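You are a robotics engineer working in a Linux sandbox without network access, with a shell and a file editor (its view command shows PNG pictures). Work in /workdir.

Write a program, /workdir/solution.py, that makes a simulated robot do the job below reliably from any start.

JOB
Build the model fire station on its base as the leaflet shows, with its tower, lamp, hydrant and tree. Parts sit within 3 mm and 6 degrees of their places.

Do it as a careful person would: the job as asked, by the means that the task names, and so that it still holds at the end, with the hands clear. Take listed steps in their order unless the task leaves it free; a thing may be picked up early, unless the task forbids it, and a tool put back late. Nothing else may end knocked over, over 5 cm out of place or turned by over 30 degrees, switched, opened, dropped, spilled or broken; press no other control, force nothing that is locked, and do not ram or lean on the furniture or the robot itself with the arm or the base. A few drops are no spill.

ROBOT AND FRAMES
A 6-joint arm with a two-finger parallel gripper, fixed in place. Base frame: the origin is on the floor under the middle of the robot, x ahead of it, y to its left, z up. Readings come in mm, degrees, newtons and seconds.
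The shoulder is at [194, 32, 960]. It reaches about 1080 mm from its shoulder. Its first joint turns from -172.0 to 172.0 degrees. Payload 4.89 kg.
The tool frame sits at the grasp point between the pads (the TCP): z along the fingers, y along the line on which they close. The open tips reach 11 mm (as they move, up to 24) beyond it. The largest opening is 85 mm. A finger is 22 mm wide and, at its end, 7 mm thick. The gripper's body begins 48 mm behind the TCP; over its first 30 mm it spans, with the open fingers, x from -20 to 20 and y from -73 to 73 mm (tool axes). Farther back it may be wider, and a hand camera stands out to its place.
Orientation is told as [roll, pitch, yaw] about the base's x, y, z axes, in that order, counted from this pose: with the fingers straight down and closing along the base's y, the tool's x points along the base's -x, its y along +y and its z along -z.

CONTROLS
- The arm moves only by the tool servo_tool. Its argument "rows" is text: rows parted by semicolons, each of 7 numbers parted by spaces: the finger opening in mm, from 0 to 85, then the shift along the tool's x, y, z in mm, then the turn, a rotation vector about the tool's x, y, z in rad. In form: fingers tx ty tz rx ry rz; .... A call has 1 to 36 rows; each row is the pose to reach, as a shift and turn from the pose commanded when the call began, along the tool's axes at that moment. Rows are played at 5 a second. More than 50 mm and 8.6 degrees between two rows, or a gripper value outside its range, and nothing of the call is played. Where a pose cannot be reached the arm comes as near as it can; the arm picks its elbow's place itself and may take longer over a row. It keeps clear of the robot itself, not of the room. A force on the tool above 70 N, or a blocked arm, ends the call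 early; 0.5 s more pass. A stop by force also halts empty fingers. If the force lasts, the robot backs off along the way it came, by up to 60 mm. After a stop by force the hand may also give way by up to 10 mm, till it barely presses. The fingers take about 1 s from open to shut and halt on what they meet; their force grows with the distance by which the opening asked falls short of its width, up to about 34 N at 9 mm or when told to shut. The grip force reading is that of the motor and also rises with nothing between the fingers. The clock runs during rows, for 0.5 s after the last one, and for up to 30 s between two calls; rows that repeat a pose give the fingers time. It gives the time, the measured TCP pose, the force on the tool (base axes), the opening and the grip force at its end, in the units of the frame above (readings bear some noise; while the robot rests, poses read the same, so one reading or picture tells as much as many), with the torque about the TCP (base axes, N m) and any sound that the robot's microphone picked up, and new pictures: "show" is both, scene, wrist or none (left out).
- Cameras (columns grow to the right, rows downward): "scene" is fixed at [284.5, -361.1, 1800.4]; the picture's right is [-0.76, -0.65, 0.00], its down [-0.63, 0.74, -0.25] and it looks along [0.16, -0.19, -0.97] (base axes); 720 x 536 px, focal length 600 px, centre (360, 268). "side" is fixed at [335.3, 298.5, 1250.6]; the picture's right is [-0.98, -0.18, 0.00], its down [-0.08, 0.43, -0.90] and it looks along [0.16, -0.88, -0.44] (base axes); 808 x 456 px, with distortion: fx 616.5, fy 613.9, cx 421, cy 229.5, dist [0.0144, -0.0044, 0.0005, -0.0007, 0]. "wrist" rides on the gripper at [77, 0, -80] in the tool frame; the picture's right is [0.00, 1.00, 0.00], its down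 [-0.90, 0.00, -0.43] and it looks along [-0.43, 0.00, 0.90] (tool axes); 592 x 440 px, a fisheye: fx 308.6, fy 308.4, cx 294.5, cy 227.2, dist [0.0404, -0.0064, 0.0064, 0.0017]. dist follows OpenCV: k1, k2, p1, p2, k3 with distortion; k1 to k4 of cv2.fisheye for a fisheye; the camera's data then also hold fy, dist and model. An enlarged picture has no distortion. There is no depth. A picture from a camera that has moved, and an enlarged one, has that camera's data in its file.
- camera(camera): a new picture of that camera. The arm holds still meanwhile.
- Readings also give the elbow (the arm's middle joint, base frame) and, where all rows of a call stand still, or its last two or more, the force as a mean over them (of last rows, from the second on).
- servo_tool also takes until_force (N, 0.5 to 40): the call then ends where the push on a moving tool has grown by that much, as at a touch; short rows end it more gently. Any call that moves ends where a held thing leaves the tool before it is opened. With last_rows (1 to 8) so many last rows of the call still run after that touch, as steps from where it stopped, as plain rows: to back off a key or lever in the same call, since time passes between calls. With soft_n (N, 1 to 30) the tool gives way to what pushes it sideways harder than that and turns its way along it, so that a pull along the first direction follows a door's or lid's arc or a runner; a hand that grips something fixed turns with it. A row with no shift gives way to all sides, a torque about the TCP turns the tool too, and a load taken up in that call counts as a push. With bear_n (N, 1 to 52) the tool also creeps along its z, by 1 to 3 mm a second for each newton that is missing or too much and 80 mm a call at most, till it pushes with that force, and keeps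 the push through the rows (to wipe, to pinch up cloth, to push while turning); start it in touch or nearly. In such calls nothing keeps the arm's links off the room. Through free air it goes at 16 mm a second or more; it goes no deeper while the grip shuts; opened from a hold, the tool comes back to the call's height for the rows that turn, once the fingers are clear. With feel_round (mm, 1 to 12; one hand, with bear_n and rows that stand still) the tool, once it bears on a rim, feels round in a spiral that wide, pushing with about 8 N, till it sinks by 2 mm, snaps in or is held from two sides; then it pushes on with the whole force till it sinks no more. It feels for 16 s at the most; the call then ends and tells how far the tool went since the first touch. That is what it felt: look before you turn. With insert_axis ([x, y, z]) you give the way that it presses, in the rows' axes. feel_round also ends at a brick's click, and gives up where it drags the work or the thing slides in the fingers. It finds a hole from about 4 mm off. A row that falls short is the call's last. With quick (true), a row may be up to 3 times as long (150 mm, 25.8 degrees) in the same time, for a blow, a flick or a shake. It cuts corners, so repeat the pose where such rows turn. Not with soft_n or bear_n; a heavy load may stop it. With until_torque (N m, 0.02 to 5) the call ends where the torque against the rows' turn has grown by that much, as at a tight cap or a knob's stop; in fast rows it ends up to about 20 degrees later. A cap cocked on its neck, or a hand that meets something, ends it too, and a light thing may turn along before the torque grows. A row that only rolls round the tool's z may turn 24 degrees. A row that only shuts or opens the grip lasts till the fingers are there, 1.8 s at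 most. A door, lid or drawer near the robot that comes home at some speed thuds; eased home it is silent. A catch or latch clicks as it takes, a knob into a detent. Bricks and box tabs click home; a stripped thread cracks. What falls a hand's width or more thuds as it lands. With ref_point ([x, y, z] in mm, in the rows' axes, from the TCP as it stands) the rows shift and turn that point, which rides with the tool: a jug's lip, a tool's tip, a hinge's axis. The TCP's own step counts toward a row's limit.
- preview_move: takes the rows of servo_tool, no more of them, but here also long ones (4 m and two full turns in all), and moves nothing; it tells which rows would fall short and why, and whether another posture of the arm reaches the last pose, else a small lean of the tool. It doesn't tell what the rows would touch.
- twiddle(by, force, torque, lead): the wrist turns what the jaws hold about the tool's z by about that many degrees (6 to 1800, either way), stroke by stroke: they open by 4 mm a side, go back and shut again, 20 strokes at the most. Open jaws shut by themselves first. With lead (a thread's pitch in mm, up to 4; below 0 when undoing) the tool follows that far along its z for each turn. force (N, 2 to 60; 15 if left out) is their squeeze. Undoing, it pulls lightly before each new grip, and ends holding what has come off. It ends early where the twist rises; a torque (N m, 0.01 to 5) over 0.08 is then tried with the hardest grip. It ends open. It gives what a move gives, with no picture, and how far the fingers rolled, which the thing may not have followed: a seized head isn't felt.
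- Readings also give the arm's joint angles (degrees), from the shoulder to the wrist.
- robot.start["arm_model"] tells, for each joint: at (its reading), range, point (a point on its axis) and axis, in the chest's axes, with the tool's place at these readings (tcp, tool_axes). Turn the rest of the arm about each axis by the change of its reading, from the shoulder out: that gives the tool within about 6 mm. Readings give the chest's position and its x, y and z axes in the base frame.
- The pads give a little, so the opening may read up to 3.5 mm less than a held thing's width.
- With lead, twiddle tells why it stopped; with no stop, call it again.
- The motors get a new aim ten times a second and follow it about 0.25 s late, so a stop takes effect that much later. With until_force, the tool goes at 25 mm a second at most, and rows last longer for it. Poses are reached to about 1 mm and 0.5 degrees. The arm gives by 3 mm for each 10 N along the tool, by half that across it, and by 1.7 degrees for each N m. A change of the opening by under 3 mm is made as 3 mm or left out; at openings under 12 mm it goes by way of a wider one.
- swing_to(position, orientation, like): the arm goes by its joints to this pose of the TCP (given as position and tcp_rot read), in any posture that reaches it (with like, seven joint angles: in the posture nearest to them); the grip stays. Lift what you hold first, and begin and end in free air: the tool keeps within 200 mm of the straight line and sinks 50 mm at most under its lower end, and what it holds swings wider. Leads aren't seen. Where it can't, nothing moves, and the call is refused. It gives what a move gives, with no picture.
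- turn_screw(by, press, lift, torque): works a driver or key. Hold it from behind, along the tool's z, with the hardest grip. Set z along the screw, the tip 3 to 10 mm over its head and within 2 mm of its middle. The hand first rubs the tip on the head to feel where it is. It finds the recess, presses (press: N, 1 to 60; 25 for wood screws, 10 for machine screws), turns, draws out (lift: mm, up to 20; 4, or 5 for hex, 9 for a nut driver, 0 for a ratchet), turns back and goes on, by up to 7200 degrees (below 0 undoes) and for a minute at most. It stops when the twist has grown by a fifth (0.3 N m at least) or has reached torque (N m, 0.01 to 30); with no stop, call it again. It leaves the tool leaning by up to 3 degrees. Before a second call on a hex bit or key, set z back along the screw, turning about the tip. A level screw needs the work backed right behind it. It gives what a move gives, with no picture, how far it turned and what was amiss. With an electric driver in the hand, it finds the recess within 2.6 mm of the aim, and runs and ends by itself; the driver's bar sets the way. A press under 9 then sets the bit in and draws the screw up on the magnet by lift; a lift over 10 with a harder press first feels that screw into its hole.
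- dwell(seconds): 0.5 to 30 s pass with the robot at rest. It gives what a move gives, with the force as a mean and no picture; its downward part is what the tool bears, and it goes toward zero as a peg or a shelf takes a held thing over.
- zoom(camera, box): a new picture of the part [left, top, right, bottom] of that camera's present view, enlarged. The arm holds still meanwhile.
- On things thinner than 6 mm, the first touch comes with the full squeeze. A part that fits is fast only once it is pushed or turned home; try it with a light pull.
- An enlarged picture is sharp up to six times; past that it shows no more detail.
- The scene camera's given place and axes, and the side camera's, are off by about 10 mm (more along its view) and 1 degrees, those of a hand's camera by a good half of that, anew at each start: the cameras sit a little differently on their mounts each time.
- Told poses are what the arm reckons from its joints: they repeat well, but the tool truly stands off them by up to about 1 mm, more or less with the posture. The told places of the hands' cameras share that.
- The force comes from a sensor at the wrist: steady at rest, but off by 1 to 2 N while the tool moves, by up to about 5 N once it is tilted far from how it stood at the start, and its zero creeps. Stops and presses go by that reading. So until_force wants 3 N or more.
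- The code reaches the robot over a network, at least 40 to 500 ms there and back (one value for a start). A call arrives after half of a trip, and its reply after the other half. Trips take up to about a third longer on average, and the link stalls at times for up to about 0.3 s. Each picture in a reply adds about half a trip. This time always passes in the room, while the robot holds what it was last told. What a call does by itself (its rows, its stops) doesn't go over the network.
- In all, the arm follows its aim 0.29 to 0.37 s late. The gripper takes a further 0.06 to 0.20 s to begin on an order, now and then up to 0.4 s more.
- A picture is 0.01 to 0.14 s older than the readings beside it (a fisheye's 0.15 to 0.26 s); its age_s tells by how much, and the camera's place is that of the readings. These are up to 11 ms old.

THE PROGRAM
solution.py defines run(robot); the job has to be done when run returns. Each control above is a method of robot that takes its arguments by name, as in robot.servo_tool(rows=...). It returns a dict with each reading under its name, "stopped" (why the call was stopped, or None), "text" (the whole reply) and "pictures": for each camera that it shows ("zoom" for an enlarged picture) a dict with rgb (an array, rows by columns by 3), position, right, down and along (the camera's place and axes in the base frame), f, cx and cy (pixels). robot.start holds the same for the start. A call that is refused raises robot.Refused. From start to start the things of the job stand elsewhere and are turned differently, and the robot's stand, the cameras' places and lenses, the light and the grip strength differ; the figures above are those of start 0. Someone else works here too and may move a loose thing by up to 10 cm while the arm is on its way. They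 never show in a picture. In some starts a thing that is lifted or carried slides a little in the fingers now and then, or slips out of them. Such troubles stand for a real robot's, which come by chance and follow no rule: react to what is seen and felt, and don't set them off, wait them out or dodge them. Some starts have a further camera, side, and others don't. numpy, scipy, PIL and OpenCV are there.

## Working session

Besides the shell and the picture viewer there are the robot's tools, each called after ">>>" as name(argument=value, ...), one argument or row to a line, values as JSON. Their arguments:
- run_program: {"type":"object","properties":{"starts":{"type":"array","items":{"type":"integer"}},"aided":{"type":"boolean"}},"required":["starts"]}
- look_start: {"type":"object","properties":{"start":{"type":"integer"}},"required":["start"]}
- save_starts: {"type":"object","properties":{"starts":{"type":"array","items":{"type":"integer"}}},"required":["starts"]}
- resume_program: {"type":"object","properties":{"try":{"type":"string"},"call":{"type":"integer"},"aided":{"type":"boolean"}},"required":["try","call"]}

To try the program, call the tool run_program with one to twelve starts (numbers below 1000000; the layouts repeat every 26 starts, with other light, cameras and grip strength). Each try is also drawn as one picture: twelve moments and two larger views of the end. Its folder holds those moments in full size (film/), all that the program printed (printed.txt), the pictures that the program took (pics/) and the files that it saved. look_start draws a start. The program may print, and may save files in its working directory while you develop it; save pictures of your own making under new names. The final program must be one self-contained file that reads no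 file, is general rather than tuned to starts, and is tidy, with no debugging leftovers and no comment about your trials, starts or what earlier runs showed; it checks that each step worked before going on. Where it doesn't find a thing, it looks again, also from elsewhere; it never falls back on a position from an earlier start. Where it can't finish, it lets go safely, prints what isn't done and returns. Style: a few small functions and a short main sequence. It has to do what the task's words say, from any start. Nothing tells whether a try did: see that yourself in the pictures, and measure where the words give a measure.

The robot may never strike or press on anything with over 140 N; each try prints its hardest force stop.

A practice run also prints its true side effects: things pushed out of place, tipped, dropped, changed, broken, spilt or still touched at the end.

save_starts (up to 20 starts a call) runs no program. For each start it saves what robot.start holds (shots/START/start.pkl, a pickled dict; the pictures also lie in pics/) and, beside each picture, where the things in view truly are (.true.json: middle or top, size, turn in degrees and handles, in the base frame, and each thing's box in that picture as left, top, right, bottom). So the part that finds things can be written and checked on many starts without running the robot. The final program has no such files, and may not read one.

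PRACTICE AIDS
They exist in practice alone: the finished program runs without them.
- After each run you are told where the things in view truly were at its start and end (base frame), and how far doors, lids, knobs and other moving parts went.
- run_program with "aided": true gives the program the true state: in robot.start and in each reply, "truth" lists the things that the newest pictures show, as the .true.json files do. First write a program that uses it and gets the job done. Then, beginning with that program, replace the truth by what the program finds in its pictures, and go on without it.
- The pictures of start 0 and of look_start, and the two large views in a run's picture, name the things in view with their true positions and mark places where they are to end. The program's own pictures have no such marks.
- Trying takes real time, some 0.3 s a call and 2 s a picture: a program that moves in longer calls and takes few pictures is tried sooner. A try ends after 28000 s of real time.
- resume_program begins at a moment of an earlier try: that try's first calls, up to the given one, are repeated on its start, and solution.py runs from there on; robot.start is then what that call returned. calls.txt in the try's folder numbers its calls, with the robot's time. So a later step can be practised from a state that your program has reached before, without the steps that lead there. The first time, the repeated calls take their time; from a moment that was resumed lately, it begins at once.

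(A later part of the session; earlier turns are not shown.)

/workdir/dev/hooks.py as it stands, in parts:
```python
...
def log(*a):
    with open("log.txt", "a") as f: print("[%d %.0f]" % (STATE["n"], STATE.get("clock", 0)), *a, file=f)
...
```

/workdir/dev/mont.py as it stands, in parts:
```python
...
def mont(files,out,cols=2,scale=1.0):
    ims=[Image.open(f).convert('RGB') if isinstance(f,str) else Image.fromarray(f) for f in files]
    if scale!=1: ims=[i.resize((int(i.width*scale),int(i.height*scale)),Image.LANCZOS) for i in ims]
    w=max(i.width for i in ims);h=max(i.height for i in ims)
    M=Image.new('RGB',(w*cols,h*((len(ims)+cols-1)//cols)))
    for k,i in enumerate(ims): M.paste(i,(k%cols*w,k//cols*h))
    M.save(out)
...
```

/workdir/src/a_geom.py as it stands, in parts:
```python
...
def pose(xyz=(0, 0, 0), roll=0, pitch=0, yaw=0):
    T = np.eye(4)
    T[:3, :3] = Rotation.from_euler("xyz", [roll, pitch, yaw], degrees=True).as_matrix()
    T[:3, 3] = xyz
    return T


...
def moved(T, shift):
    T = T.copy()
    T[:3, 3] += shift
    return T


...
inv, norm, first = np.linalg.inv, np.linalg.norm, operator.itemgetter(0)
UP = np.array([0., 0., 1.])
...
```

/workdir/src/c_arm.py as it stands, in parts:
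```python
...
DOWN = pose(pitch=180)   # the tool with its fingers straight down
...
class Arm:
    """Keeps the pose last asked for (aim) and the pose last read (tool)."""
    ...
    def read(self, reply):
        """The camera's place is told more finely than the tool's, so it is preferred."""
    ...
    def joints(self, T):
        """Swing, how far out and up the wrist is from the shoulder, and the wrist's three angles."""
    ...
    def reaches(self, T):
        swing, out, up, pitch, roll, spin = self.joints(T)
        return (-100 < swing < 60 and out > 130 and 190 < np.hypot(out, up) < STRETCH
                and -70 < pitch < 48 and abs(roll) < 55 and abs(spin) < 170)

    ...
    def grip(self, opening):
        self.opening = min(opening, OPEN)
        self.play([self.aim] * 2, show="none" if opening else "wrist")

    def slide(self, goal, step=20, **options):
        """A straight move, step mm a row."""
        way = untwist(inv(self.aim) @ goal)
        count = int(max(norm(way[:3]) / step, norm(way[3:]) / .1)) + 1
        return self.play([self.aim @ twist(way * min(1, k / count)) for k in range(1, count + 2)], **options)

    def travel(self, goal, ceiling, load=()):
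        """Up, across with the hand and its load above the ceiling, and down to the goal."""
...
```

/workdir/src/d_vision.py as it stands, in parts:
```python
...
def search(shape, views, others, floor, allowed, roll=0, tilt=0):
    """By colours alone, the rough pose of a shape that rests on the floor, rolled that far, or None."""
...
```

```bash
cd /workdir; cut -c1-220 runs/017_start2/log.txt | sed -n '/find tower 2/,$p' | head -30; python3 - <<'EOF'
import json
for run in ('017_start2','017_start0','017_start3','017_start16','016_start1'):
    R=[json.loads(l) for l in open(f'/workdir/runs/{run}/replies.txt')]
    prev=0; out=[]
    for r in R:
        g=r.get('grasp_force',prev)
        if g>8 and prev<=8: out.append((r['n'],r['grip_width'],g))
        prev=g
    print(run,out)
    for r in R:
        t=[l for l in r.get('text','').split('\n') if any(w in l for w in ('sound','heard','crack','thud','left the','slid'))]
        if t: print('  ',r['n'],t)
EOF
```

```text
[203 453] find tower 2 0.88 ('(464.22 -842.06 747.66 | 0.00 0.00 136.80)', 'TRUE-est [0.8 0.1 0.2] tilt 0')
[203 453] plan tower cost 1.6 ('(-2.57 0.00 102.11 | 180.00 12.00 180.00)', 62)
[206 461] measure tower (0.27 -0.01 0.06 | -0.01 0.02 0.06) 0.98 TRUE-est [0.8 0.1 0.2] tilt 0
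[209 468] gripped 15.2 [0.3 0.5 0.2]
[210 470] TROUBLE tower the fingers did not close on it [''] clock: 470.4
position: [463.1, -840.4, 850.2]
tcp_rot: [-0.2, -12.0, -43.1]
ft_force: [0.4, 0.4, 0.2]
mean force: [0.43, 0.58, 0.36]
ft_torque: [-0.04, 0.07, -0.02]
grip_width: 61.6
grasp_force: 0.1
j
[215 482] find base 2 0.59 ('(545.07 -477.08 748.00 | 0.00 -0.00 -89.10)', 'TRUE-est [0.9 1.1 0.4] tilt 0')
[219 501] find tower 2 0.40 False
[227 519] find tower 4 0.40 False
[235 539] find tower 4 0.70 ('(464.55 -842.82 745.68 | -4.24 -12.00 136.27)', 'TRUE-est [ -8670.    1350.7 -60744.4] tilt 0')
[239 550] find tower 2 0.40 False
[247 566] find tower 4 0.67 ('(464.76 -843.03 746.02 | -4.07 -11.98 136.55)', 'TRUE-est [ -8670.4   1350.7 -60744.8] tilt 0')
[247 566] TROUBLE tower it was not found [''] 1.07 times; it has an f, cx and cy of its own
[252 579] find base 2 0.57 ('(545.04 -477.04 748.05 | 0.00 -0.00 -89.14)', 'TRUE-est [1.  1.  0.3] tilt 0')
[256 600] find tower 2 0.40 False
[264 618] find tower 4 0.40 False
[272 638] find tower 4 0.69 ('(464.45 -842.69 746.02 | -11.98 4.04 -134.51)', 'TRUE-est [ -8669.9   1350.4 -60744.8] tilt 0')
[276 648] find tower 2 0.40 False
[284 665] find tower 4 0.69 ('(464.41 -843.68 745.08 | -4.32 -12.13 136.64)', 'TRUE-est [ -8670.    1351.6 -60743.8] tilt 0')
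[284 665] TROUBLE tower it was not found [''] 1.07 times; it has an f, cx and cy of its own
[289 678] find base 2 0.59 ('(545.05 -476.96 748.15 | -0.00 -0.00 -89.12)', 'TRUE-est [1.  1.  0.2] tilt 0')
[293 696] find tower 2 0.54 ('(464.81 -842.38 745.12 | -4.88 -12.63 136.77)', 'TRUE-est [ -8670.3   1351.  -60743.7] tilt 0')
[293 696] plan tower cost 3.9 ('(-6.19 0.00 100.72 | 180.00 30.00 180.00)', 62)
017_start2 [(28, 5.9, 39.9), (53, 5.9, 39.2), (78, 5.9, 40.1), (103, 5.9, 39.6), (131, 5.9, 39.4), (156, 5.9, 39.0), (184, 69.4, 39.8), (299, 0.0, 33.0), (315, 0.0, 25.2), (331, 0.0, 32.9)]
   209 ['heard: crash', 'stopped in row 2: the held thing left the tool; the commanded pose is now the measured one']
017_start0 [(28, 5.9, 32.3), (56, 5.9, 32.5), (93, 5.9, 32.3), (119, 5.9, 31.8), (147, 5.9, 32.7), (173, 5.9, 32.7), (199, 70.1, 33.2), (224, 38.1, 33.1), (249, 33.5, 33.6), (273, 40.0, 33.2), (300, 35.3, 33.5), (324, 12.4, 33.8), (347, 13.6, 34.0)]
017_start3 [(28, 6.0, 25.1), (56, 6.0, 24.6), (82, 6.0, 24.2), (111, 6.0, 24.4), (136, 6.0, 25.0), (161, 6.0, 24.4), (186, 28.1, 25.9), (212, 37.9, 24.9), (235, 34.0, 25.4), (258, 40.0, 25.1), (283, 34.0, 25.2), (321, 12.4, 25.6), (345, 13.2, 26.3)]
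017_start16 [(29, 6.0, 37.3), (54, 6.0, 36.6), (108, 6.0, 36.3), (135, 6.0, 36.3), (163, 6.0, 36.8), (199, 6.0, 36.9), (224, 69.6, 37.3), (250, 38.0, 36.9), (277, 34.0, 36.4), (305, 40.0, 37.0), (330, 34.8, 34.9)]
016_start1 [(27, 6.0, 20.4), (48, 6.0, 19.5), (69, 6.0, 19.8), (93, 6.0, 19.9), (114, 6.0, 19.8), (138, 6.0, 19.6), (159, 28.1, 21.2), (181, 38.0, 20.3), (207, 34.0, 20.7), (229, 40.0, 20.7), (253, 34.8, 20.8), (275, 12.8, 21.3), (298, 13.6, 20.7)]
```

```bash
cd /workdir; sed -n '205,211p' runs/017_start2/calls.txt | cut -c1-250; python3 - <<'EOF'
import json
R=[json.loads(l) for l in open(f'/workdir/runs/017_start2/replies.txt')]
print(R[208]['text'][:400]); print(R[209]['text']); print([t for t in R[219]['truth'] if 'tower' in t['name']])
EOF
ls runs/017_start2/*.jpg | tail -8; cat dev/mont.py; cat dev/util.py
```

```text
205 461.1 s servo_tool
206 461.5 s zoom
207 463.0 s servo_tool
208 466.3 s servo_tool
209 467.9 s servo_tool
210 470.4 s servo_tool
211 472.1 s servo_tool
clock: 466.3
position: [462.7, -840.6, 850.0]
tcp_rot: [0.1, -12.1, -43.4]
ft_force: [0.4, 0.7, 0.8]
ft_torque: [-0.07, 0.07, -0.02]
grip_width: 62.4
grasp_force: 0.1
joint angles: [-74.3, 66.4, 0.0, 32.6, 109.3, 83.7, -30.4]
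elbow: [171.9, -372.9, 1129.9]
joints allow a turn about the tool's z of: [200.0, -140.0]
chest position: [-0.0, -0.1, 960.1]
chest axes: [[1.0, 0.0, 0.0], [0.0, 1.0, 0.0], [
clock: 467.9
position: [463.1, -840.4, 850.1]
tcp_rot: [-0.2, -12.0, -43.1]
ft_force: [0.3, 0.5, 0.2]
mean force: [0.41, 0.65, 0.51]
ft_torque: [-0.06, 0.06, -0.02]
grip_width: 15.2
grasp_force: 1.2
joint angles: [-74.2, 66.4, 0.0, 32.6, 109.3, 84.0, -30.5]
elbow: [173.0, -373.0, 1130.1]
joints allow a turn about the tool's z of: [200.0, -140.0]
chest position: [-0.0, -0.1, 960.1]
chest axes: [[1.0, 0.0, 0.0], [0.0, 1.0, 0.0], [0.0, 0.0, 1.0]]
heard: crash
stopped in row 2: the held thing left the tool; the commanded pose is now the measured one
[{'name': 'hose tower', 'centre': [-8200.0, 497.0, -59945.0], 'size': [38.0, 38.0, 111.0], 'yaw': -43.0, 'tilt': 0, 'foot_top_z': [-60000.0, -59889.0]}]
runs/017_start2/s0185_roof.jpg
runs/017_start2/s0189_roof.jpg
runs/017_start2/s0190_base.jpg
runs/017_start2/s0198_roof.jpg
runs/017_start2/s0206_tower.jpg
runs/017_start2/s0296_tower.jpg
runs/017_start2/s0312_tower.jpg
runs/017_start2/s0328_tower.jpg
import sys
from PIL import Image
def mont(files,out,cols=2,scale=1.0):
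    ims=[Image.open(f).convert('RGB') if isinstance(f,str) else Image.fromarray(f) for f in files]
    if scale!=1: ims=[i.resize((int(i.width*scale),int(i.height*scale)),Image.LANCZOS) for i in ims]
    w=max(i.width for i in ims);h=max(i.height for i in ims)
    M=Image.new('RGB',(w*cols,h*((len(ims)+cols-1)//cols)))
    for k,i in enumerate(ims): M.paste(i,(k%cols*w,k//cols*h))
    M.save(out)
if __name__=='__main__':
    mont(sys.argv[4:],sys.argv[1],int(sys.argv[2]),float(sys.argv[3]))
import json,glob,cv2,numpy as np,pickle,sys
from scipy.spatial.transform import Rotation as Rot
from mont import mont
def load(path):
    c=json.load(open(path.replace('.png','.json')))
    c={k:(np.array(v,float) if isinstance(v,list) else v) for k,v in c.items()}
    c['rgb']=cv2.imread(path)[:,:,::-1].copy(); c['path']=path
    return c
def camT(c):
    T=np.eye(4); T[:3,:3]=Rot.from_matrix(np.c_[c['right'],c['down'],c['along']]).as_matrix(); T[:3,3]=c['position']; return T
def se3(x):
    T=np.eye(4); T[:3,:3]=Rot.from_rotvec(x[3:6]).as_matrix(); T[:3,3]=x[:3]; return T
def proj(c,T,P):
    Q=(np.atleast_2d(P)-T[:3,3])@T[:3,:3]
    return Q[:,:2]/Q[:,2:]*c['f']+[c['cx'],c['cy']]
```

```bash
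cd /workdir; python3 dev/mont.py dev/v.png 3 0.7 runs/017_start2/s0206_tower.jpg runs/017_start2/s0296_tower.jpg runs/017_start2/s0189_roof.jpg
cat > solution.py <<'EOF'
def run(robot):
    for w in (46, 42, 38.5, 42, 38, 42, 37.5, 42, 37, 42, 36, 42, 35, 42, 34, 42, 33, 42, 32, 42, 31, 42, 30, 42, 29, 42, 27):
        r = robot.servo_tool(rows=";".join([f"{w} 0 0 0 0 0 0"] * 3))
        if w < 42: print(w, r["grip_width"], r["grasp_force"], r["stopped"], "crash" in r["text"])
        if r["stopped"]: break
EOF
```

```text
(no output)
```

View /workdir/dev/v.png

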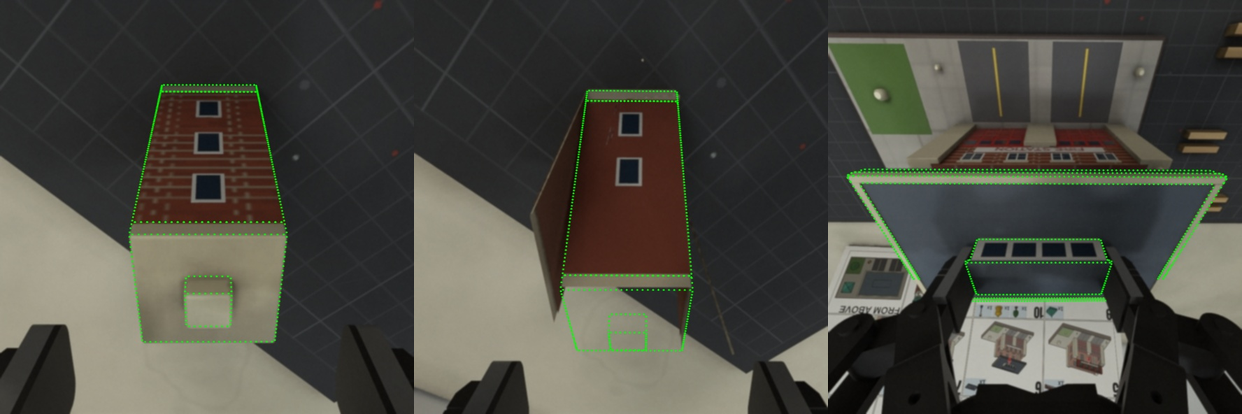

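>>> resume_program(
  try="017_start2",
  call=208,
)

```text
start 2: the program ran to its end; ended at 500 s after 19 calls; force stops 0; side effects: station tower broken; picture: runs/018_start2/film.png
truly, at the start (base frame, mm): diorama base middle [546.0, -476.0, 803.0], turned -89.0 degrees; long brick wall middle [614.0, -230.0, 790.0], turned -89.0 degrees; short brick wall middle [539.0, -276.0, 790.0], turned -89.0 degrees; short brick wall middle [538.0, -176.0, 790.0], turned -89.0 degrees; red bay door middle [462.0, -278.0, 774.0], turned -89.0 degrees; red bay door middle [461.0, -178.0, 774.0], turned -89.0 degrees; name wall middle [392.0, -414.0, 764.0], turned -89.0 degrees; station roof middle [590.0, -776.0, 761.0], turned -177.0 degrees; hose tower middle [465.0, -842.0, 803.0], turned -43.0 degrees; belfry middle [326.0, -732.0, 767.0], turned 168.0 degrees; green spire middle [437.0, -649.0, 765.0], turned 19.0 degrees; street lamp middle [346.0, -329.0, 782.0], turned -142.0 degrees; hydrant middle [337.0, -658.0, 757.0], turned -33.0 degrees; model tree middle [361.0, -607.0, 783.0], turned 30.0 degrees
truly, at the end (base frame, mm): diorama base middle [546.0, -476.0, 803.0], turned -89.0 degrees; long brick wall middle [607.0, -441.0, 810.0], turned -89.0 degrees; short brick wall middle [567.0, -371.0, 810.0], turned -179.0 degrees; short brick wall middle [569.0, -511.0, 810.0], turned -179.0 degrees; red bay door middle [530.0, -407.0, 794.0], turned -89.0 degrees; red bay door middle [531.0, -477.0, 794.0], turned 92.0 degrees; name wall middle [530.0, -442.0, 836.0], turned -89.0 degrees; station roof middle [568.0, -441.0, 865.0], turned -89.0 degrees; hose tower middle [-8201.0, 496.0, -59945.0], turned -43.0 degrees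; belfry middle [326.0, -732.0, 767.0], turned 168.0 degrees; green spire middle [437.0, -649.0, 765.0], turned 19.0 degrees; street lamp middle [346.0, -329.0, 782.0], turned -142.0 degrees; hydrant middle [337.0, -658.0, 757.0], turned -33.0 degrees; model tree middle [361.0, -607.0, 783.0], turned 30.0 degrees; black work board middle [488.0, -477.0, 749.0], turned -89.0 degrees
38.5 38.2 0.2 None False
38 38.2 0.1 None False
37.5 37.8 2.3 None False
37 37.8 4.0 None False
36 37.8 19.1 None False
35 37.8 19.0 None False
34 37.8 22.3 None False
33 37.8 24.4 None False
32 31.6 0.1 stopped in row 3: the held thing left the tool; the commanded pose is now the measured one True
```

```bash
cd /workdir; cat src/a_geom.py src/c_arm.py > solution.py; cat >> solution.py <<'EOF'


def run(robot):
    arm = Arm(robot)
    truth = {t["name"]: t for t in robot.start["truth"]}
    out = []
    for name, z, width in (("hose tower", 102, 38), ("belfry", 27, 34), ("green spire", 24, 40), ("street lamp", 73, 13), ("model tree", 52, 35)):
        t = truth.get(name)
        if not t or t["tilt"] > 2: continue
        Ts = [pose((*t["centre"][:2], t["foot_top_z"][0] + z), yaw=t["yaw"] + k) @ DOWN for k in (0, 90, 180, 270)]
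        T = min(Ts, key=lambda T: abs(arm.joints(T)[5]))
        if not arm.reaches(moved(T, 40 * UP)): continue
        arm.opening = width + 16
        arm.travel(moved(T, 50 * UP), 880)
        if not arm.slide(T, 5, until_force=6): continue
        arm.grip(width + 4)
        F = []
        for under in (2, 3.5, 5, 6.5, 8, 12) if name == "hose tower" else (2, 12):
            r = robot.servo_tool(rows=";".join([f"{width - under} 0 0 0 0 0 0"] * 3))
            F.append("X" if r["stopped"] else round(r["grasp_force"]))
            arm.grip(width + 4)
            if r["stopped"]: break
        out.append((name[-5:], F))
        arm.grip(width + 16)
    print(out)
EOF
```

```text
(no output)
```

>>> run_program(
  starts=[26,27,30,31,32,33,34,35,53,79],
  aided=true,
)

```text
start 26: the program ran to its end; ended at 45 s after 24 calls; force stops 0; side effects: none; picture: runs/019_start26/film.png
truly, at the start (base frame, mm): diorama base middle [594.0, -489.0, 803.0], turned -89.0 degrees; long brick wall middle [662.0, -243.0, 790.0], turned -89.0 degrees; short brick wall middle [588.0, -289.0, 790.0], turned -89.0 degrees; short brick wall middle [586.0, -189.0, 790.0], turned -89.0 degrees; red bay door middle [511.0, -290.0, 774.0], turned -89.0 degrees; red bay door middle [509.0, -190.0, 774.0], turned -89.0 degrees; name wall middle [440.0, -426.0, 764.0], turned -89.0 degrees; station roof middle [636.0, -822.0, 761.0], turned 70.0 degrees; hose tower middle [402.0, -732.0, 803.0], turned -106.0 degrees; belfry middle [443.0, -856.0, 767.0], turned -34.0 degrees; green spire middle [354.0, -599.0, 763.0], turned -113.0 degrees; street lamp middle [367.0, -315.0, 782.0], turned 110.0 degrees; hydrant middle [370.0, -513.0, 757.0], turned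 -38.0 degrees; model tree middle [528.0, -830.0, 783.0], turned -94.0 degrees; black work board middle [536.0, -490.0, 749.0], turned -89.0 degrees
truly, at the end (base frame, mm): diorama base middle [594.0, -489.0, 803.0], turned -89.0 degrees; long brick wall middle [662.0, -243.0, 790.0], turned -89.0 degrees; short brick wall middle [588.0, -289.0, 790.0], turned -89.0 degrees; short brick wall middle [586.0, -189.0, 790.0], turned -89.0 degrees; red bay door middle [511.0, -290.0, 774.0], turned -89.0 degrees; red bay door middle [509.0, -190.0, 774.0], turned -89.0 degrees; name wall middle [440.0, -426.0, 764.0], turned -89.0 degrees; station roof middle [636.0, -822.0, 761.0], turned 70.0 degrees; hose tower middle [403.0, -732.0, 803.0], turned -106.0 degrees; belfry middle [443.0, -856.0, 767.0], turned -34.0 degrees; green spire middle [354.0, -599.0, 763.0], turned -113.0 degrees; street lamp middle [367.0, -315.0, 782.0], turned 110.0 degrees; hydrant middle [370.0, -513.0, 757.0], turned -38.0 degrees; model tree middle [528.0, -830.0, 783.0], turned -94.0 degrees; black work board middle [536.0, -490.0, 749.0], turned -89.0 degrees
[('tower', [20, 21, 20, 25, 33, 42]), (' lamp', [16, 42])]

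start 27: the program ran to its end; ended at 98 s after 48 calls; force stops 0; side effects: none; picture: runs/019_start27/film.png
truly, at the start (base frame, mm): diorama base middle [547.0, -497.0, 803.0], turned -90.0 degrees; long brick wall middle [619.0, -252.0, 790.0], turned -90.0 degrees; short brick wall middle [544.0, -297.0, 790.0], turned -90.0 degrees; short brick wall middle [544.0, -197.0, 790.0], turned -90.0 degrees; red bay door middle [467.0, -297.0, 774.0], turned -90.0 degrees; red bay door middle [467.0, -197.0, 774.0], turned -90.0 degrees; name wall middle [394.0, -432.0, 764.0], turned -90.0 degrees; station roof middle [644.0, -822.0, 761.0], turned 118.0 degrees; hose tower middle [328.0, -530.0, 803.0], turned -176.0 degrees; belfry middle [342.0, -825.0, 767.0], turned -22.0 degrees; green spire middle [454.0, -688.0, 765.0], turned -132.0 degrees; street lamp middle [364.0, -277.0, 782.0], turned 146.0 degrees; hydrant middle [306.0, -596.0, 749.0], turned 58.0 degrees; model tree middle [364.0, -643.0, 783.0], turned 55.0 degrees
truly, at the end (base frame, mm): diorama base middle [547.0, -497.0, 803.0], turned -90.0 degrees; long brick wall middle [619.0, -252.0, 790.0], turned -90.0 degrees; short brick wall middle [544.0, -297.0, 790.0], turned -90.0 degrees; short brick wall middle [544.0, -197.0, 790.0], turned -90.0 degrees; red bay door middle [467.0, -297.0, 774.0], turned -90.0 degrees; red bay door middle [467.0, -197.0, 774.0], turned -90.0 degrees; name wall middle [394.0, -432.0, 764.0], turned -90.0 degrees; station roof middle [644.0, -822.0, 761.0], turned 118.0 degrees; hose tower middle [328.0, -530.0, 803.0], turned -176.0 degrees; belfry middle [342.0, -825.0, 767.0], turned -22.0 degrees; green spire middle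 [454.0, -688.0, 765.0], turned -132.0 degrees; street lamp middle [364.0, -277.0, 782.0], turned 146.0 degrees; hydrant middle [306.0, -596.0, 749.0], turned 58.0 degrees; model tree middle [364.0, -643.0, 783.0], turned 55.0 degrees; black work board middle [489.0, -497.0, 749.0], turned -90.0 degrees
[('tower', [18, 18, 18, 22, 28, 37]), ('elfry', [17, 36]), ('spire', [18, 36]), (' lamp', [18, 36]), (' tree', [17, 37])]

start 30: the program ran to its end; ended at 100 s after 48 calls; force stops 0; side effects: none; picture: runs/019_start30/film.png
truly, at the start (base frame, mm): diorama base middle [497.0, -497.0, 803.0], turned -90.0 degrees; long brick wall middle [569.0, -252.0, 790.0], turned -90.0 degrees; short brick wall middle [494.0, -297.0, 790.0], turned -90.0 degrees; short brick wall middle [494.0, -197.0, 790.0], turned -90.0 degrees; red bay door middle [417.0, -297.0, 774.0], turned -90.0 degrees; red bay door middle [417.0, -197.0, 774.0], turned -90.0 degrees; name wall middle [344.0, -432.0, 764.0], turned -90.0 degrees; station roof middle [587.0, -814.0, 761.0], turned -76.0 degrees; hose tower middle [366.0, -699.0, 803.0], turned -130.0 degrees; belfry middle [454.0, -739.0, 767.0], turned -80.0 degrees; green spire middle [359.0, -861.0, 765.0], turned 5.0 degrees; street lamp middle [317.0, -250.0, 782.0], turned 25.0 degrees; hydrant middle [254.0, -470.0, 749.0], turned 23.0 degrees; model tree middle [344.0, -553.0, 783.0], turned 109.0 degrees; black work board middle [439.0, -497.0, 749.0], turned -90.0 degrees
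truly, at the end (base frame, mm): diorama base middle [497.0, -497.0, 803.0], turned -90.0 degrees; long brick wall middle [569.0, -252.0, 790.0], turned -90.0 degrees; short brick wall middle [494.0, -297.0, 790.0], turned -90.0 degrees; short brick wall middle [494.0, -197.0, 790.0], turned -90.0 degrees; red bay door middle [417.0, -297.0, 774.0], turned -90.0 degrees; red bay door middle [417.0, -197.0, 774.0], turned -90.0 degrees; name wall middle [344.0, -432.0, 764.0], turned -90.0 degrees; station roof middle [587.0, -814.0, 761.0], turned -76.0 degrees; hose tower middle [366.0, -699.0, 803.0], turned -130.0 degrees; belfry middle [454.0, -739.0, 767.0], turned -80.0 degrees; green spire middle [359.0, -861.0, 765.0], turned 5.0 degrees; street lamp middle [317.0, -250.0, 782.0], turned 25.0 degrees; hydrant middle [254.0, -470.0, 749.0], turned 23.0 degrees; model tree middle [345.0, -553.0, 783.0], turned 109.0 degrees; black work board middle [439.0, -497.0, 749.0], turned -90.0 degrees; leaflet middle [775.0, -482.0, 873.0], turned -97.0 degrees
[('tower', [20, 20, 20, 27, 34, 35]), ('elfry', [21, 34]), ('spire', [20, 35]), (' lamp', [18, 35]), (' tree', [2, 34])]

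start 31: the program ran to its end; ended at 99 s after 48 calls; force stops 0; side effects: none; picture: runs/019_start31/film.png
truly, at the start (base frame, mm): diorama base middle [647.0, -497.0, 803.0], turned -90.0 degrees; long brick wall middle [719.0, -252.0, 790.0], turned -90.0 degrees; short brick wall middle [644.0, -297.0, 790.0], turned -90.0 degrees; short brick wall middle [644.0, -197.0, 790.0], turned -90.0 degrees; red bay door middle [567.0, -297.0, 774.0], turned -90.0 degrees; red bay door middle [567.0, -197.0, 774.0], turned -90.0 degrees; name wall middle [494.0, -432.0, 764.0], turned -90.0 degrees; station roof middle [676.0, -829.0, 761.0], turned -112.0 degrees; hose tower middle [421.0, -425.0, 803.0], turned -6.0 degrees; belfry middle [438.0, -514.0, 767.0], turned -138.0 degrees; green spire middle [474.0, -645.0, 765.0], turned -157.0 degrees; street lamp middle [579.0, -701.0, 782.0], turned -60.0 degrees; hydrant middle [569.0, -345.0, 757.0], turned 7.0 degrees; model tree middle [433.0, -788.0, 783.0], turned 178.0 degrees; black work board middle [589.0, -497.0, 749.0], turned -90.0 degrees
truly, at the end (base frame, mm): diorama base middle [647.0, -497.0, 803.0], turned -90.0 degrees; long brick wall middle [719.0, -252.0, 790.0], turned -90.0 degrees; short brick wall middle [644.0, -297.0, 790.0], turned -90.0 degrees; short brick wall middle [644.0, -197.0, 790.0], turned -90.0 degrees; red bay door middle [567.0, -297.0, 774.0], turned -90.0 degrees; red bay door middle [567.0, -197.0, 774.0], turned -90.0 degrees; name wall middle [494.0, -432.0, 764.0], turned -90.0 degrees; station roof middle [676.0, -829.0, 761.0], turned -112.0 degrees; hose tower middle [421.0, -425.0, 803.0], turned -6.0 degrees; belfry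 middle [439.0, -514.0, 767.0], turned -138.0 degrees; green spire middle [474.0, -645.0, 765.0], turned -157.0 degrees; street lamp middle [579.0, -701.0, 782.0], turned -60.0 degrees; hydrant middle [569.0, -345.0, 757.0], turned 7.0 degrees; model tree middle [433.0, -788.0, 783.0], turned 178.0 degrees; black work board middle [589.0, -497.0, 749.0], turned -90.0 degrees
[('tower', [19, 19, 19, 20, 24, 24]), ('elfry', [19, 25]), ('spire', [19, 24]), (' lamp', [17, 25]), (' tree', [18, 25])]

start 32: the program ran to its end; ended at 103 s after 48 calls; force stops 0; side effects: none; picture: runs/019_start32/film.png
truly, at the start (base frame, mm): diorama base middle [642.0, -452.0, 803.0], turned -89.0 degrees; long brick wall middle [710.0, -206.0, 790.0], turned -89.0 degrees; short brick wall middle [636.0, -252.0, 790.0], turned -89.0 degrees; short brick wall middle [634.0, -152.0, 790.0], turned -89.0 degrees; red bay door middle [559.0, -254.0, 774.0], turned -89.0 degrees; red bay door middle [557.0, -154.0, 774.0], turned -89.0 degrees; name wall middle [488.0, -390.0, 764.0], turned -89.0 degrees; station roof middle [708.0, -732.0, 761.0], turned -87.0 degrees; hose tower middle [438.0, -584.0, 803.0], turned 115.0 degrees; belfry middle [475.0, -641.0, 767.0], turned -164.0 degrees; green spire middle [546.0, -704.0, 765.0], turned -145.0 degrees; street lamp middle [425.0, -340.0, 782.0], turned 97.0 degrees; hydrant middle [528.0, -822.0, 757.0], turned 127.0 degrees; model tree middle [436.0, -462.0, 783.0], turned 174.0 degrees
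truly, at the end (base frame, mm): diorama base middle [642.0, -452.0, 803.0], turned -89.0 degrees; long brick wall middle [710.0, -206.0, 790.0], turned -89.0 degrees; short brick wall middle [636.0, -252.0, 790.0], turned -89.0 degrees; short brick wall middle [634.0, -152.0, 790.0], turned -89.0 degrees; red bay door middle [559.0, -254.0, 774.0], turned -89.0 degrees; red bay door middle [557.0, -154.0, 774.0], turned -89.0 degrees; name wall middle [488.0, -390.0, 764.0], turned -89.0 degrees; station roof middle [708.0, -732.0, 761.0], turned -87.0 degrees; hose tower middle [438.0, -584.0, 803.0], turned 115.0 degrees; belfry middle [475.0, -641.0, 767.0], turned -164.0 degrees; green spire middle [546.0, -703.0, 765.0], turned -145.0 degrees; street lamp middle [425.0, -340.0, 782.0], turned 97.0 degrees; hydrant middle [528.0, -822.0, 757.0], turned 127.0 degrees; model tree middle [436.0, -462.0, 783.0], turned 174.0 degrees; black work board middle [584.0, -453.0, 749.0], turned -89.0 degrees
[('tower', [17, 19, 18, 23, 33, 37]), ('elfry', [17, 38]), ('spire', [18, 37]), (' lamp', [19, 38]), (' tree', [18, 38])]

start 33: the program ran to its end; ended at 100 s after 48 calls; force stops 0; side effects: none; picture: runs/019_start33/film.png
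truly, at the start (base frame, mm): diorama base middle [541.0, -433.0, 803.0], turned -89.0 degrees; long brick wall middle [607.0, -186.0, 790.0], turned -89.0 degrees; short brick wall middle [533.0, -233.0, 790.0], turned -89.0 degrees; short brick wall middle [531.0, -133.0, 790.0], turned -89.0 degrees; red bay door middle [456.0, -235.0, 774.0], turned -89.0 degrees; red bay door middle [454.0, -135.0, 774.0], turned -89.0 degrees; name wall middle [387.0, -372.0, 764.0], turned -89.0 degrees; station roof middle [593.0, -769.0, 761.0], turned 97.0 degrees; hose tower middle [326.0, -442.0, 803.0], turned 53.0 degrees; belfry middle [421.0, -480.0, 767.0], turned 152.0 degrees; green spire middle [407.0, -784.0, 765.0], turned -31.0 degrees; street lamp middle [367.0, -503.0, 782.0], turned -174.0 degrees; hydrant middle [326.0, -632.0, 757.0], turned -98.0 degrees; model tree middle [346.0, -785.0, 783.0], turned 11.0 degrees; black work board middle [484.0, -434.0, 749.0], turned -89.0 degrees
truly, at the end (base frame, mm): diorama base middle [541.0, -433.0, 803.0], turned -89.0 degrees; long brick wall middle [607.0, -186.0, 790.0], turned -89.0 degrees; short brick wall middle [533.0, -233.0, 790.0], turned -89.0 degrees; short brick wall middle [531.0, -133.0, 790.0], turned -89.0 degrees; red bay door middle [456.0, -235.0, 774.0], turned -89.0 degrees; red bay door middle [454.0, -135.0, 774.0], turned -89.0 degrees; name wall middle [387.0, -372.0, 764.0], turned -89.0 degrees; station roof middle [593.0, -769.0, 761.0], turned 97.0 degrees; hose tower middle [326.0, -442.0, 803.0], turned 53.0 degrees; belfry middle [421.0, -480.0, 767.0], turned 152.0 degrees; green spire middle [408.0, -784.0, 765.0], turned -31.0 degrees; street lamp middle [367.0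, -503.0, 782.0], turned -174.0 degrees; hydrant middle [326.0, -632.0, 757.0], turned -98.0 degrees; model tree middle [347.0, -785.0, 783.0], turned 11.0 degrees; black work board middle [484.0, -434.0, 749.0], turned -89.0 degrees
[('tower', [18, 18, 18, 23, 23, 24]), ('elfry', [19, 24]), ('spire', [19, 24]), (' lamp', [19, 24]), (' tree', [17, 24])]

start 34: the program ran to its end; ended at 80 s after 40 calls; force stops 0; side effects: station tower broken; picture: runs/019_start34/film.png
truly, at the start (base frame, mm): diorama base middle [697.0, -397.0, 803.0], turned -90.0 degrees; long brick wall middle [769.0, -152.0, 790.0], turned -90.0 degrees; short brick wall middle [694.0, -197.0, 790.0], turned -90.0 degrees; short brick wall middle [694.0, -97.0, 790.0], turned -90.0 degrees; red bay door middle [617.0, -197.0, 774.0], turned -90.0 degrees; red bay door middle [617.0, -97.0, 774.0], turned -90.0 degrees; name wall middle [544.0, -332.0, 764.0], turned -90.0 degrees; station roof middle [750.0, -736.0, 761.0], turned -175.0 degrees; hose tower middle [470.0, -537.0, 803.0], turned 6.0 degrees; belfry middle [619.0, -771.0, 767.0], turned -137.0 degrees; green spire middle [631.0, -609.0, 765.0], turned 82.0 degrees; street lamp middle [507.0, -221.0, 782.0], turned 60.0 degrees; hydrant middle [579.0, -437.0, 757.0], turned -127.0 degrees; model tree middle [538.0, -491.0, 783.0], turned -55.0 degrees; black work board middle [639.0, -397.0, 749.0], turned -90.0 degrees
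truly, at the end (base frame, mm): diorama base middle [697.0, -397.0, 803.0], turned -90.0 degrees; long brick wall middle [769.0, -152.0, 790.0], turned -90.0 degrees; short brick wall middle [694.0, -197.0, 790.0], turned -90.0 degrees; short brick wall middle [694.0, -97.0, 790.0], turned -90.0 degrees; red bay door middle [617.0, -197.0, 774.0], turned -90.0 degrees; red bay door middle [617.0, -97.0, 774.0], turned -90.0 degrees; name wall middle [544.0, -332.0, 764.0], turned -90.0 degrees; station roof middle [750.0, -736.0, 761.0], turned -175.0 degrees; hose tower middle [-8050.0, 592.0, -60055.0], turned 109.0 degrees; belfry middle [619.0, -771.0, 767.0], turned -137.0 degrees; green spire middle [630.0, -609.0, 765.0], turned 82.0 degrees; street lamp middle [507.0, -221.0, 782.0], turned 60.0 degrees; hydrant middle [579.0, -437.0, 757.0], turned -127.0 degrees; model tree middle [538.0, -491.0, 783.0], turned -55.0 degrees; black work board middle [639.0, -397.0, 749.0], turned -90.0 degrees; leaflet middle [952.0, -346.0, 873.0], turned -82.0 degrees
[('tower', [18, 18, 21, 28, 36, 37]), ('spire', [18, 37]), (' lamp', [17, 37]), (' tree', [2, 36])]

start 35: the program ran to its end; ended at 106 s after 48 calls; force stops 0; side effects: none; picture: runs/019_start35/film.png
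truly, at the start (base frame, mm): diorama base middle [497.0, -497.0, 803.0], turned -90.0 degrees; long brick wall middle [569.0, -252.0, 790.0], turned -90.0 degrees; short brick wall middle [494.0, -297.0, 790.0], turned -90.0 degrees; short brick wall middle [494.0, -197.0, 790.0], turned -90.0 degrees; red bay door middle [417.0, -297.0, 774.0], turned -90.0 degrees; red bay door middle [417.0, -197.0, 774.0], turned -90.0 degrees; name wall middle [344.0, -432.0, 764.0], turned -90.0 degrees; station roof middle [561.0, -777.0, 761.0], turned 6.0 degrees; hose tower middle [298.0, -440.0, 803.0], turned 75.0 degrees; belfry middle [409.0, -736.0, 767.0], turned -70.0 degrees; green spire middle [278.0, -803.0, 765.0], turned -166.0 degrees; street lamp middle [320.0, -312.0, 782.0], turned 118.0 degrees; hydrant middle [394.0, -481.0, 757.0], turned 168.0 degrees; model tree middle [377.0, -677.0, 783.0], turned 124.0 degrees; leaflet middle [738.0, -487.0, 873.0], turned -88.0 degrees; black work board middle [439.0, -497.0, 749.0], turned -90.0 degrees
truly, at the end (base frame, mm): diorama base middle [497.0, -497.0, 803.0], turned -90.0 degrees; long brick wall middle [569.0, -252.0, 790.0], turned -90.0 degrees; short brick wall middle [494.0, -297.0, 790.0], turned -90.0 degrees; short brick wall middle [494.0, -197.0, 790.0], turned -90.0 degrees; red bay door middle [417.0, -297.0, 774.0], turned -90.0 degrees; red bay door middle [417.0, -197.0, 774.0], turned -90.0 degrees; name wall middle [344.0, -432.0, 764.0], turned -90.0 degrees; station roof middle [561.0, -777.0, 761.0], turned 6.0 degrees; hose tower middle [298.0, -440.0, 803.0], turned 75.0 degrees; belfry middle [409.0, -736.0, 767.0], turned -70.0 degrees; green spire middle [278.0,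 -803.0, 765.0], turned -166.0 degrees; street lamp middle [320.0, -312.0, 782.0], turned 118.0 degrees; hydrant middle [394.0, -481.0, 757.0], turned 168.0 degrees; model tree middle [377.0, -677.0, 783.0], turned 124.0 degrees; black work board middle [439.0, -497.0, 749.0], turned -90.0 degrees; leaflet middle [738.0, -487.0, 873.0], turned -88.0 degrees
[('tower', [21, 20, 20, 20, 34, 35]), ('elfry', [20, 35]), ('spire', [20, 34]), (' lamp', [20, 35]), (' tree', [2, 34])]

start 53: the program ran to its end; ended at 107 s after 46 calls; force stops 0; side effects: station tower broken; station tree broken; picture: runs/019_start53/film.png
truly, at the start (base frame, mm): diorama base middle [547.0, -497.0, 803.0], turned -90.0 degrees; long brick wall middle [619.0, -252.0, 790.0], turned -90.0 degrees; short brick wall middle [544.0, -297.0, 790.0], turned -90.0 degrees; short brick wall middle [544.0, -197.0, 790.0], turned -90.0 degrees; red bay door middle [467.0, -297.0, 774.0], turned -90.0 degrees; red bay door middle [467.0, -197.0, 774.0], turned -90.0 degrees; name wall middle [394.0, -432.0, 764.0], turned -90.0 degrees; station roof middle [644.0, -822.0, 761.0], turned 118.0 degrees; hose tower middle [328.0, -530.0, 803.0], turned -176.0 degrees; belfry middle [342.0, -825.0, 767.0], turned -22.0 degrees; green spire middle [454.0, -688.0, 765.0], turned -132.0 degrees; street lamp middle [364.0, -277.0, 782.0], turned 146.0 degrees; hydrant middle [306.0, -596.0, 749.0], turned 58.0 degrees; model tree middle [364.0, -643.0, 783.0], turned 55.0 degrees
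truly, at the end (base frame, mm): diorama base middle [570.0, -516.0, 803.0], turned -91.0 degrees; long brick wall middle [619.0, -252.0, 790.0], turned -90.0 degrees; short brick wall middle [544.0, -297.0, 790.0], turned -90.0 degrees; short brick wall middle [544.0, -197.0, 790.0], turned -90.0 degrees; red bay door middle [467.0, -297.0, 774.0], turned -90.0 degrees; red bay door middle [467.0, -197.0, 774.0], turned -90.0 degrees; name wall middle [394.0, -432.0, 764.0], turned -90.0 degrees; station roof middle [644.0, -822.0, 761.0], turned 118.0 degrees; hose tower middle [-8200.0, 497.0, -59945.0], turned -176.0 degrees; belfry middle [342.0, -825.0, 767.0], turned -22.0 degrees; green spire middle [454.0, -688.0, 765.0], turned -132.0 degrees; street lamp middle [364.0, -277.0, 782.0], turned 146.0 degrees; hydrant middle [306.0, -596.0, 749.0], turned 58.0 degrees; model tree middle [-8201.0, 1497.0, -59965.0], turned 55.0 degrees; black work board middle [489.0, -497.0, 749.0], turned -90.0 degrees
[('tower', [18, 17, 22, 27, 'X']), ('elfry', [17, 45]), ('spire', [16, 45]), (' lamp', [17, 45]), (' tree', [17, 'X'])]

start 79: the program ran to its end; ended at 102 s after 48 calls; force stops 0; side effects: station tower broken; station tree broken; picture: runs/019_start79/film.png
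truly, at the start (base frame, mm): diorama base middle [547.0, -497.0, 803.0], turned -90.0 degrees; long brick wall middle [619.0, -252.0, 790.0], turned -90.0 degrees; short brick wall middle [544.0, -297.0, 790.0], turned -90.0 degrees; short brick wall middle [544.0, -197.0, 790.0], turned -90.0 degrees; red bay door middle [467.0, -297.0, 774.0], turned -90.0 degrees; red bay door middle [467.0, -197.0, 774.0], turned -90.0 degrees; name wall middle [394.0, -432.0, 764.0], turned -90.0 degrees; station roof middle [644.0, -822.0, 761.0], turned 118.0 degrees; hose tower middle [328.0, -530.0, 803.0], turned -176.0 degrees; belfry middle [342.0, -825.0, 767.0], turned -23.0 degrees; green spire middle [454.0, -688.0, 765.0], turned -132.0 degrees; street lamp middle [364.0, -277.0, 782.0], turned 146.0 degrees; hydrant middle [306.0, -596.0, 749.0], turned 58.0 degrees; model tree middle [364.0, -643.0, 783.0], turned 55.0 degrees; black work board middle [489.0, -497.0, 749.0], turned -90.0 degrees
truly, at the end (base frame, mm): diorama base middle [547.0, -497.0, 803.0], turned -90.0 degrees; long brick wall middle [619.0, -252.0, 790.0], turned -90.0 degrees; short brick wall middle [544.0, -297.0, 790.0], turned -90.0 degrees; short brick wall middle [544.0, -197.0, 790.0], turned -90.0 degrees; red bay door middle [467.0, -297.0, 774.0], turned -90.0 degrees; red bay door middle [467.0, -197.0, 774.0], turned -90.0 degrees; name wall middle [394.0, -432.0, 764.0], turned -90.0 degrees; station roof middle [644.0, -822.0, 761.0], turned 118.0 degrees; hose tower middle [-8200.0, 500.0, -59945.0], turned -176.0 degrees; belfry middle [343.0, -825.0, 767.0], turned -23.0 degrees; green spire middle [454.0, -688.0, 765.0], turned -132.0 degrees; street lamp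 middle [364.0, -277.0, 782.0], turned 146.0 degrees; hydrant middle [306.0, -596.0, 749.0], turned 58.0 degrees; model tree middle [-8200.0, 1500.0, -59965.0], turned 55.0 degrees; black work board middle [489.0, -497.0, 749.0], turned -90.0 degrees
[('tower', [19, 20, 24, 11, 0, 0]), ('elfry', [20, 40]), ('spire', [19, 41]), (' lamp', [20, 41]), (' tree', [18, 21])]
```

```bash
cd /workdir; cat > dev/rep.py <<'EOF'
import sys,re,json,glob
import numpy as np
num=lambda s:[float(v) for v in re.findall(r'-?\d+\.?\d*',s)]
for run in sys.argv[1:]:
    print('==',run)
    L=open(run+'/log.txt').read().split('\n'); qs=[]
    for l in L:
        w=l.split(' ')
        if len(w)<3 or not l.startswith('['): continue
        k=w[2] or w[4]; P=[np.array(num(p)) for p in re.findall(r'\((-?[\d. -]+\|[\d. -]+)\)',l)]; show=False
        te=re.search(r'TRUE-est \[([^\]]*)\]',l); te=np.array(num(te.group(1))) if te else np.zeros(3)
        if 'spire' in l or abs(te[2]+3)<.8: te[2]=0
        bad=np.linalg.norm(te)>2.2
        if k=='find': show=bad or 'False' in l or (num(l.split("(")[0])[-1]<.55)
        elif k=='hold':
            q=[float(v) for v in re.findall(r'\) (\d\.\d\d)',l)]; show=bad or q[1]>q[0]+.04 or q[0]<.68
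        elif k=='measure':
            q=float(re.findall(r'\) (\d\.\d\d)',l)[0]); show=bad or q<.62 or abs(P[0][:3]).max()>1.2 or abs(P[0][3:]).max()>2
        elif k=='lower':
            to=float(w[5]); show=(to>0 and P[0][2]>to+1.2) or (to<0 and abs(P[0][2])>1.6)
        elif k=='plan': show='inf' in l or num(l.split('cost')[1])[0]>7
        elif k=='calibrated': show=float(w[-1])<.72
        elif k in('settled','gripped','board','rough'): show=False
        else: show=True
        if show: print('  ',l[:230].replace("'",""))
    try: R=[json.loads(l) for l in open(run+'/replies.txt')]
    except Exception: continue
    for r in R:
        t=[l[:90] for l in r.get('text','').split('\n') if any(w in l for w in ('heard','left the','slid','out of reach','blocked'))]
        if t: print('   call',r['n'],t)
EOF
python3 dev/rep.py runs/017_start{0,3,16} | head -90
```

```text
== runs/017_start0
   [18 47] find right wall 4 0.60 ((431.85 -415.11 732.59 | -10.63 0.27 -89.17), TRUE-est [148.4 126.2  16.3] tilt 0)
   [75 214] find right wall 2 0.40 False
   [193 507] find roof 2 0.51 ((636.74 -822.63 747.83 | -0.00 0.00 -110.45), TRUE-est [-0.7  0.6  0.7] tilt 0)
   [318 835] plan hydrant cost 8.2 ((-11.60 0.00 26.49 | 180.00 12.00 180.00), 36)
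== runs/017_start3
   [18 38] find right door 4 0.72 ((467.25 -244.03 748.26 | -0.00 0.00 89.88), TRUE-est [-0.3 -3.  -0.1] tilt 0)
   [61 143] hold 6.0 firm (0.10 0.09 0.01 | 0.08 -0.00 -0.04) 0.86 slid (0.30 0.05 1.72 | 0.09 -0.57 -0.14) 0.91 TRUE-est [-0.5  0.1 -0.2] tilt 0
   [303 642] plan hydrant cost 8.2 ((-11.60 0.00 26.49 | 180.00 12.00 180.00), 36)
   [306 675] measure hydrant (0.71 1.05 0.01 | -0.00 0.00 0.00) 0.27 TRUE-est [-12.5 -48.4  -0.1] tilt 0
   [306 675] TROUBLE hydrant the hydrant is not where it was [] 5.21 times; it has an f, cx and cy of its own
   [311 688] find base 2 0.52 ((547.75 -547.26 748.39 | 0.00 -0.00 -89.97), TRUE-est [-0.8  0.3  0. ] tilt 0)
   [315 710] plan hydrant cost 8.2 ((-11.60 0.00 26.49 | 180.00 12.00 180.00), 36)
== runs/017_start16
   [18 39] find right wall 4 0.50 ((489.02 -279.53 729.39 | -9.16 -1.80 -89.96), TRUE-est [148.3 131.2  19.3] tilt 0)
   [18 39] find name wall 4 0.40 False
   [78 181] find right wall 2 0.40 False
   [86 196] find right wall 4 0.44 ((495.77 -277.07 734.02 | -5.64 0.05 -89.82), TRUE-est [ 110.1 -175.9   34.3] tilt 0)
   [90 207] find right wall 2 0.40 False
   [350 710] plan hydrant cost inf None
   [350 710] plan hydrant cost inf None
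   [350 710] plan hydrant cost inf None
   [350 710] plan hydrant cost inf None
   [350 710] plan hydrant cost inf None
   [350 710] plan hydrant cost inf None
   [350 710] TROUBLE hydrant there is no way to grasp it [] 5.67 times; it has an f, cx and cy of its own
   [359 746] plan hydrant cost inf None
   [359 746] plan hydrant cost inf None
   [359 746] plan hydrant cost inf None
   [359 746] plan hydrant cost inf None
   [359 746] plan hydrant cost inf None
   [359 746] plan hydrant cost inf None
   [359 746] TROUBLE hydrant there is no way to grasp it [] 5.68 times; it has an f, cx and cy of its own
   [364 762] find base 2 0.50 ((655.86 -355.67 747.83 | 0.00 -0.00 76.86), TRUE-est [ 0.1 -0.3  0.6] tilt 0)
   [368 783] plan hydrant cost inf None
   [368 783] plan hydrant cost inf None
   [368 783] plan hydrant cost inf None
   [368 783] plan hydrant cost inf None
   [368 783] plan hydrant cost inf None
   [368 783] plan hydrant cost inf None
   [368 783] TROUBLE hydrant there is no way to grasp it [] 5.68 times; it has an f, cx and cy of its own
   [373 799] find base 2 0.54 ((655.87 -355.83 747.79 | 0.00 0.00 76.86), TRUE-est [ 0.1 -0.2  0.6] tilt 0)
   [377 822] plan hydrant cost inf None
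   [377 822] plan hydrant cost inf None
   [377 822] plan hydrant cost inf None
   [377 822] plan hydrant cost inf None
   [377 822] plan hydrant cost inf None
   [377 822] plan hydrant cost inf None
   [377 822] TROUBLE hydrant there is no way to grasp it [] 5.68 times; it has an f, cx and cy of its own
   [382 837] find base 2 0.46 ((655.79 -355.51 748.07 | 0.00 0.00 76.86), TRUE-est [ 0.2 -0.5  0.3] tilt 0)
   [386 860] plan hydrant cost inf None
   [386 860] plan hydrant cost inf None
   [386 860] plan hydrant cost inf None
   [386 860] plan hydrant cost inf None
   [386 860] plan hydrant cost inf None
   [386 860] plan hydrant cost inf None
   [386 860] TROUBLE hydrant there is no way to grasp it [] 5.68 times; it has an f, cx and cy of its own
   [391 876] find base 2 0.50 ((655.94 -355.77 748.37 | 0.00 0.00 76.87), TRUE-est [ 0.1 -0.2  0. ] tilt 0)
   [395 900] plan hydrant cost inf None
   [395 900] plan hydrant cost inf None
   [395 900] plan hydrant cost inf None
   [395 900] plan hydrant cost inf None
   [395 900] plan hydrant cost inf None
   [395 900] plan hydrant cost inf None
   [395 900] TROUBLE hydrant there is no way to grasp it [] 5.68 times; it has an f, cx and cy of its own
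```

```bash
cd /workdir; grep -E "find hydrant|\] board|calibrated" runs/017_start16/log.txt | cut -c1-170; ls runs/017_start16/pics | grep zoom | tail -8; python3 - <<'EOF'
import glob,os,sys
sys.path.insert(0,'dev')
from mont import mont
Z=sorted(glob.glob('runs/017_start16/pics/*zoom.png'),key=lambda f:int(os.path.basename(f).split('_')[0]))
mont(Z[-4:],'dev/v.png',4,.55)
EOF
```

```text
[8 15] board (590.57 -346.36 751.36 | -0.00 0.00 -90.30) 0.4467350380546795
[8 15] board (590.57 -346.36 751.36 | -0.00 0.00 -90.30) 0.44666637509801016
[18 39] calibrated (-3.95 3.96 -9.29 | -0.87 0.53 0.19) 1.0031010852215578 base (655.55 -355.59 747.86 | 0.07 0.00 76.86) 0.80
[18 39] find hydrant 4 0.56 ('(417.07 -293.18 744.17 | 84.44 11.86 -92.66)', 'TRUE-est [ 0.4 -0.   1. ] tilt 89')
[350 710] find hydrant 2 0.75 ('(416.72 -292.97 744.98 | 88.61 11.20 -91.09)', 'TRUE-est [ 0.8 -0.1  0.8] tilt 89')
[359 746] find hydrant 2 0.68 ('(417.53 -292.20 745.43 | 85.37 9.49 -91.48)', 'TRUE-est [-0.1 -0.9 -0.1] tilt 89')
[368 783] find hydrant 2 0.77 ('(416.93 -292.81 744.94 | 89.75 11.10 -90.49)', 'TRUE-est [ 0.6 -0.3  1. ] tilt 89')
[377 822] find hydrant 2 0.71 ('(416.80 -292.78 745.12 | 90.82 12.85 -89.79)', 'TRUE-est [ 0.7 -0.2  1. ] tilt 89')
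[386 860] find hydrant 2 0.70 ('(416.76 -292.67 744.84 | 90.58 13.58 -89.93)', 'TRUE-est [ 0.7 -0.3  1.2] tilt 89')
[395 900] find hydrant 2 0.74 ('(416.81 -292.78 744.68 | 89.75 13.78 -90.37)', 'TRUE-est [ 0.7 -0.3  1.3] tilt 89')
436_zoom.json
436_zoom.png
438_zoom.json
438_zoom.png
440_zoom.json
440_zoom.png
442_zoom.json
442_zoom.png
```

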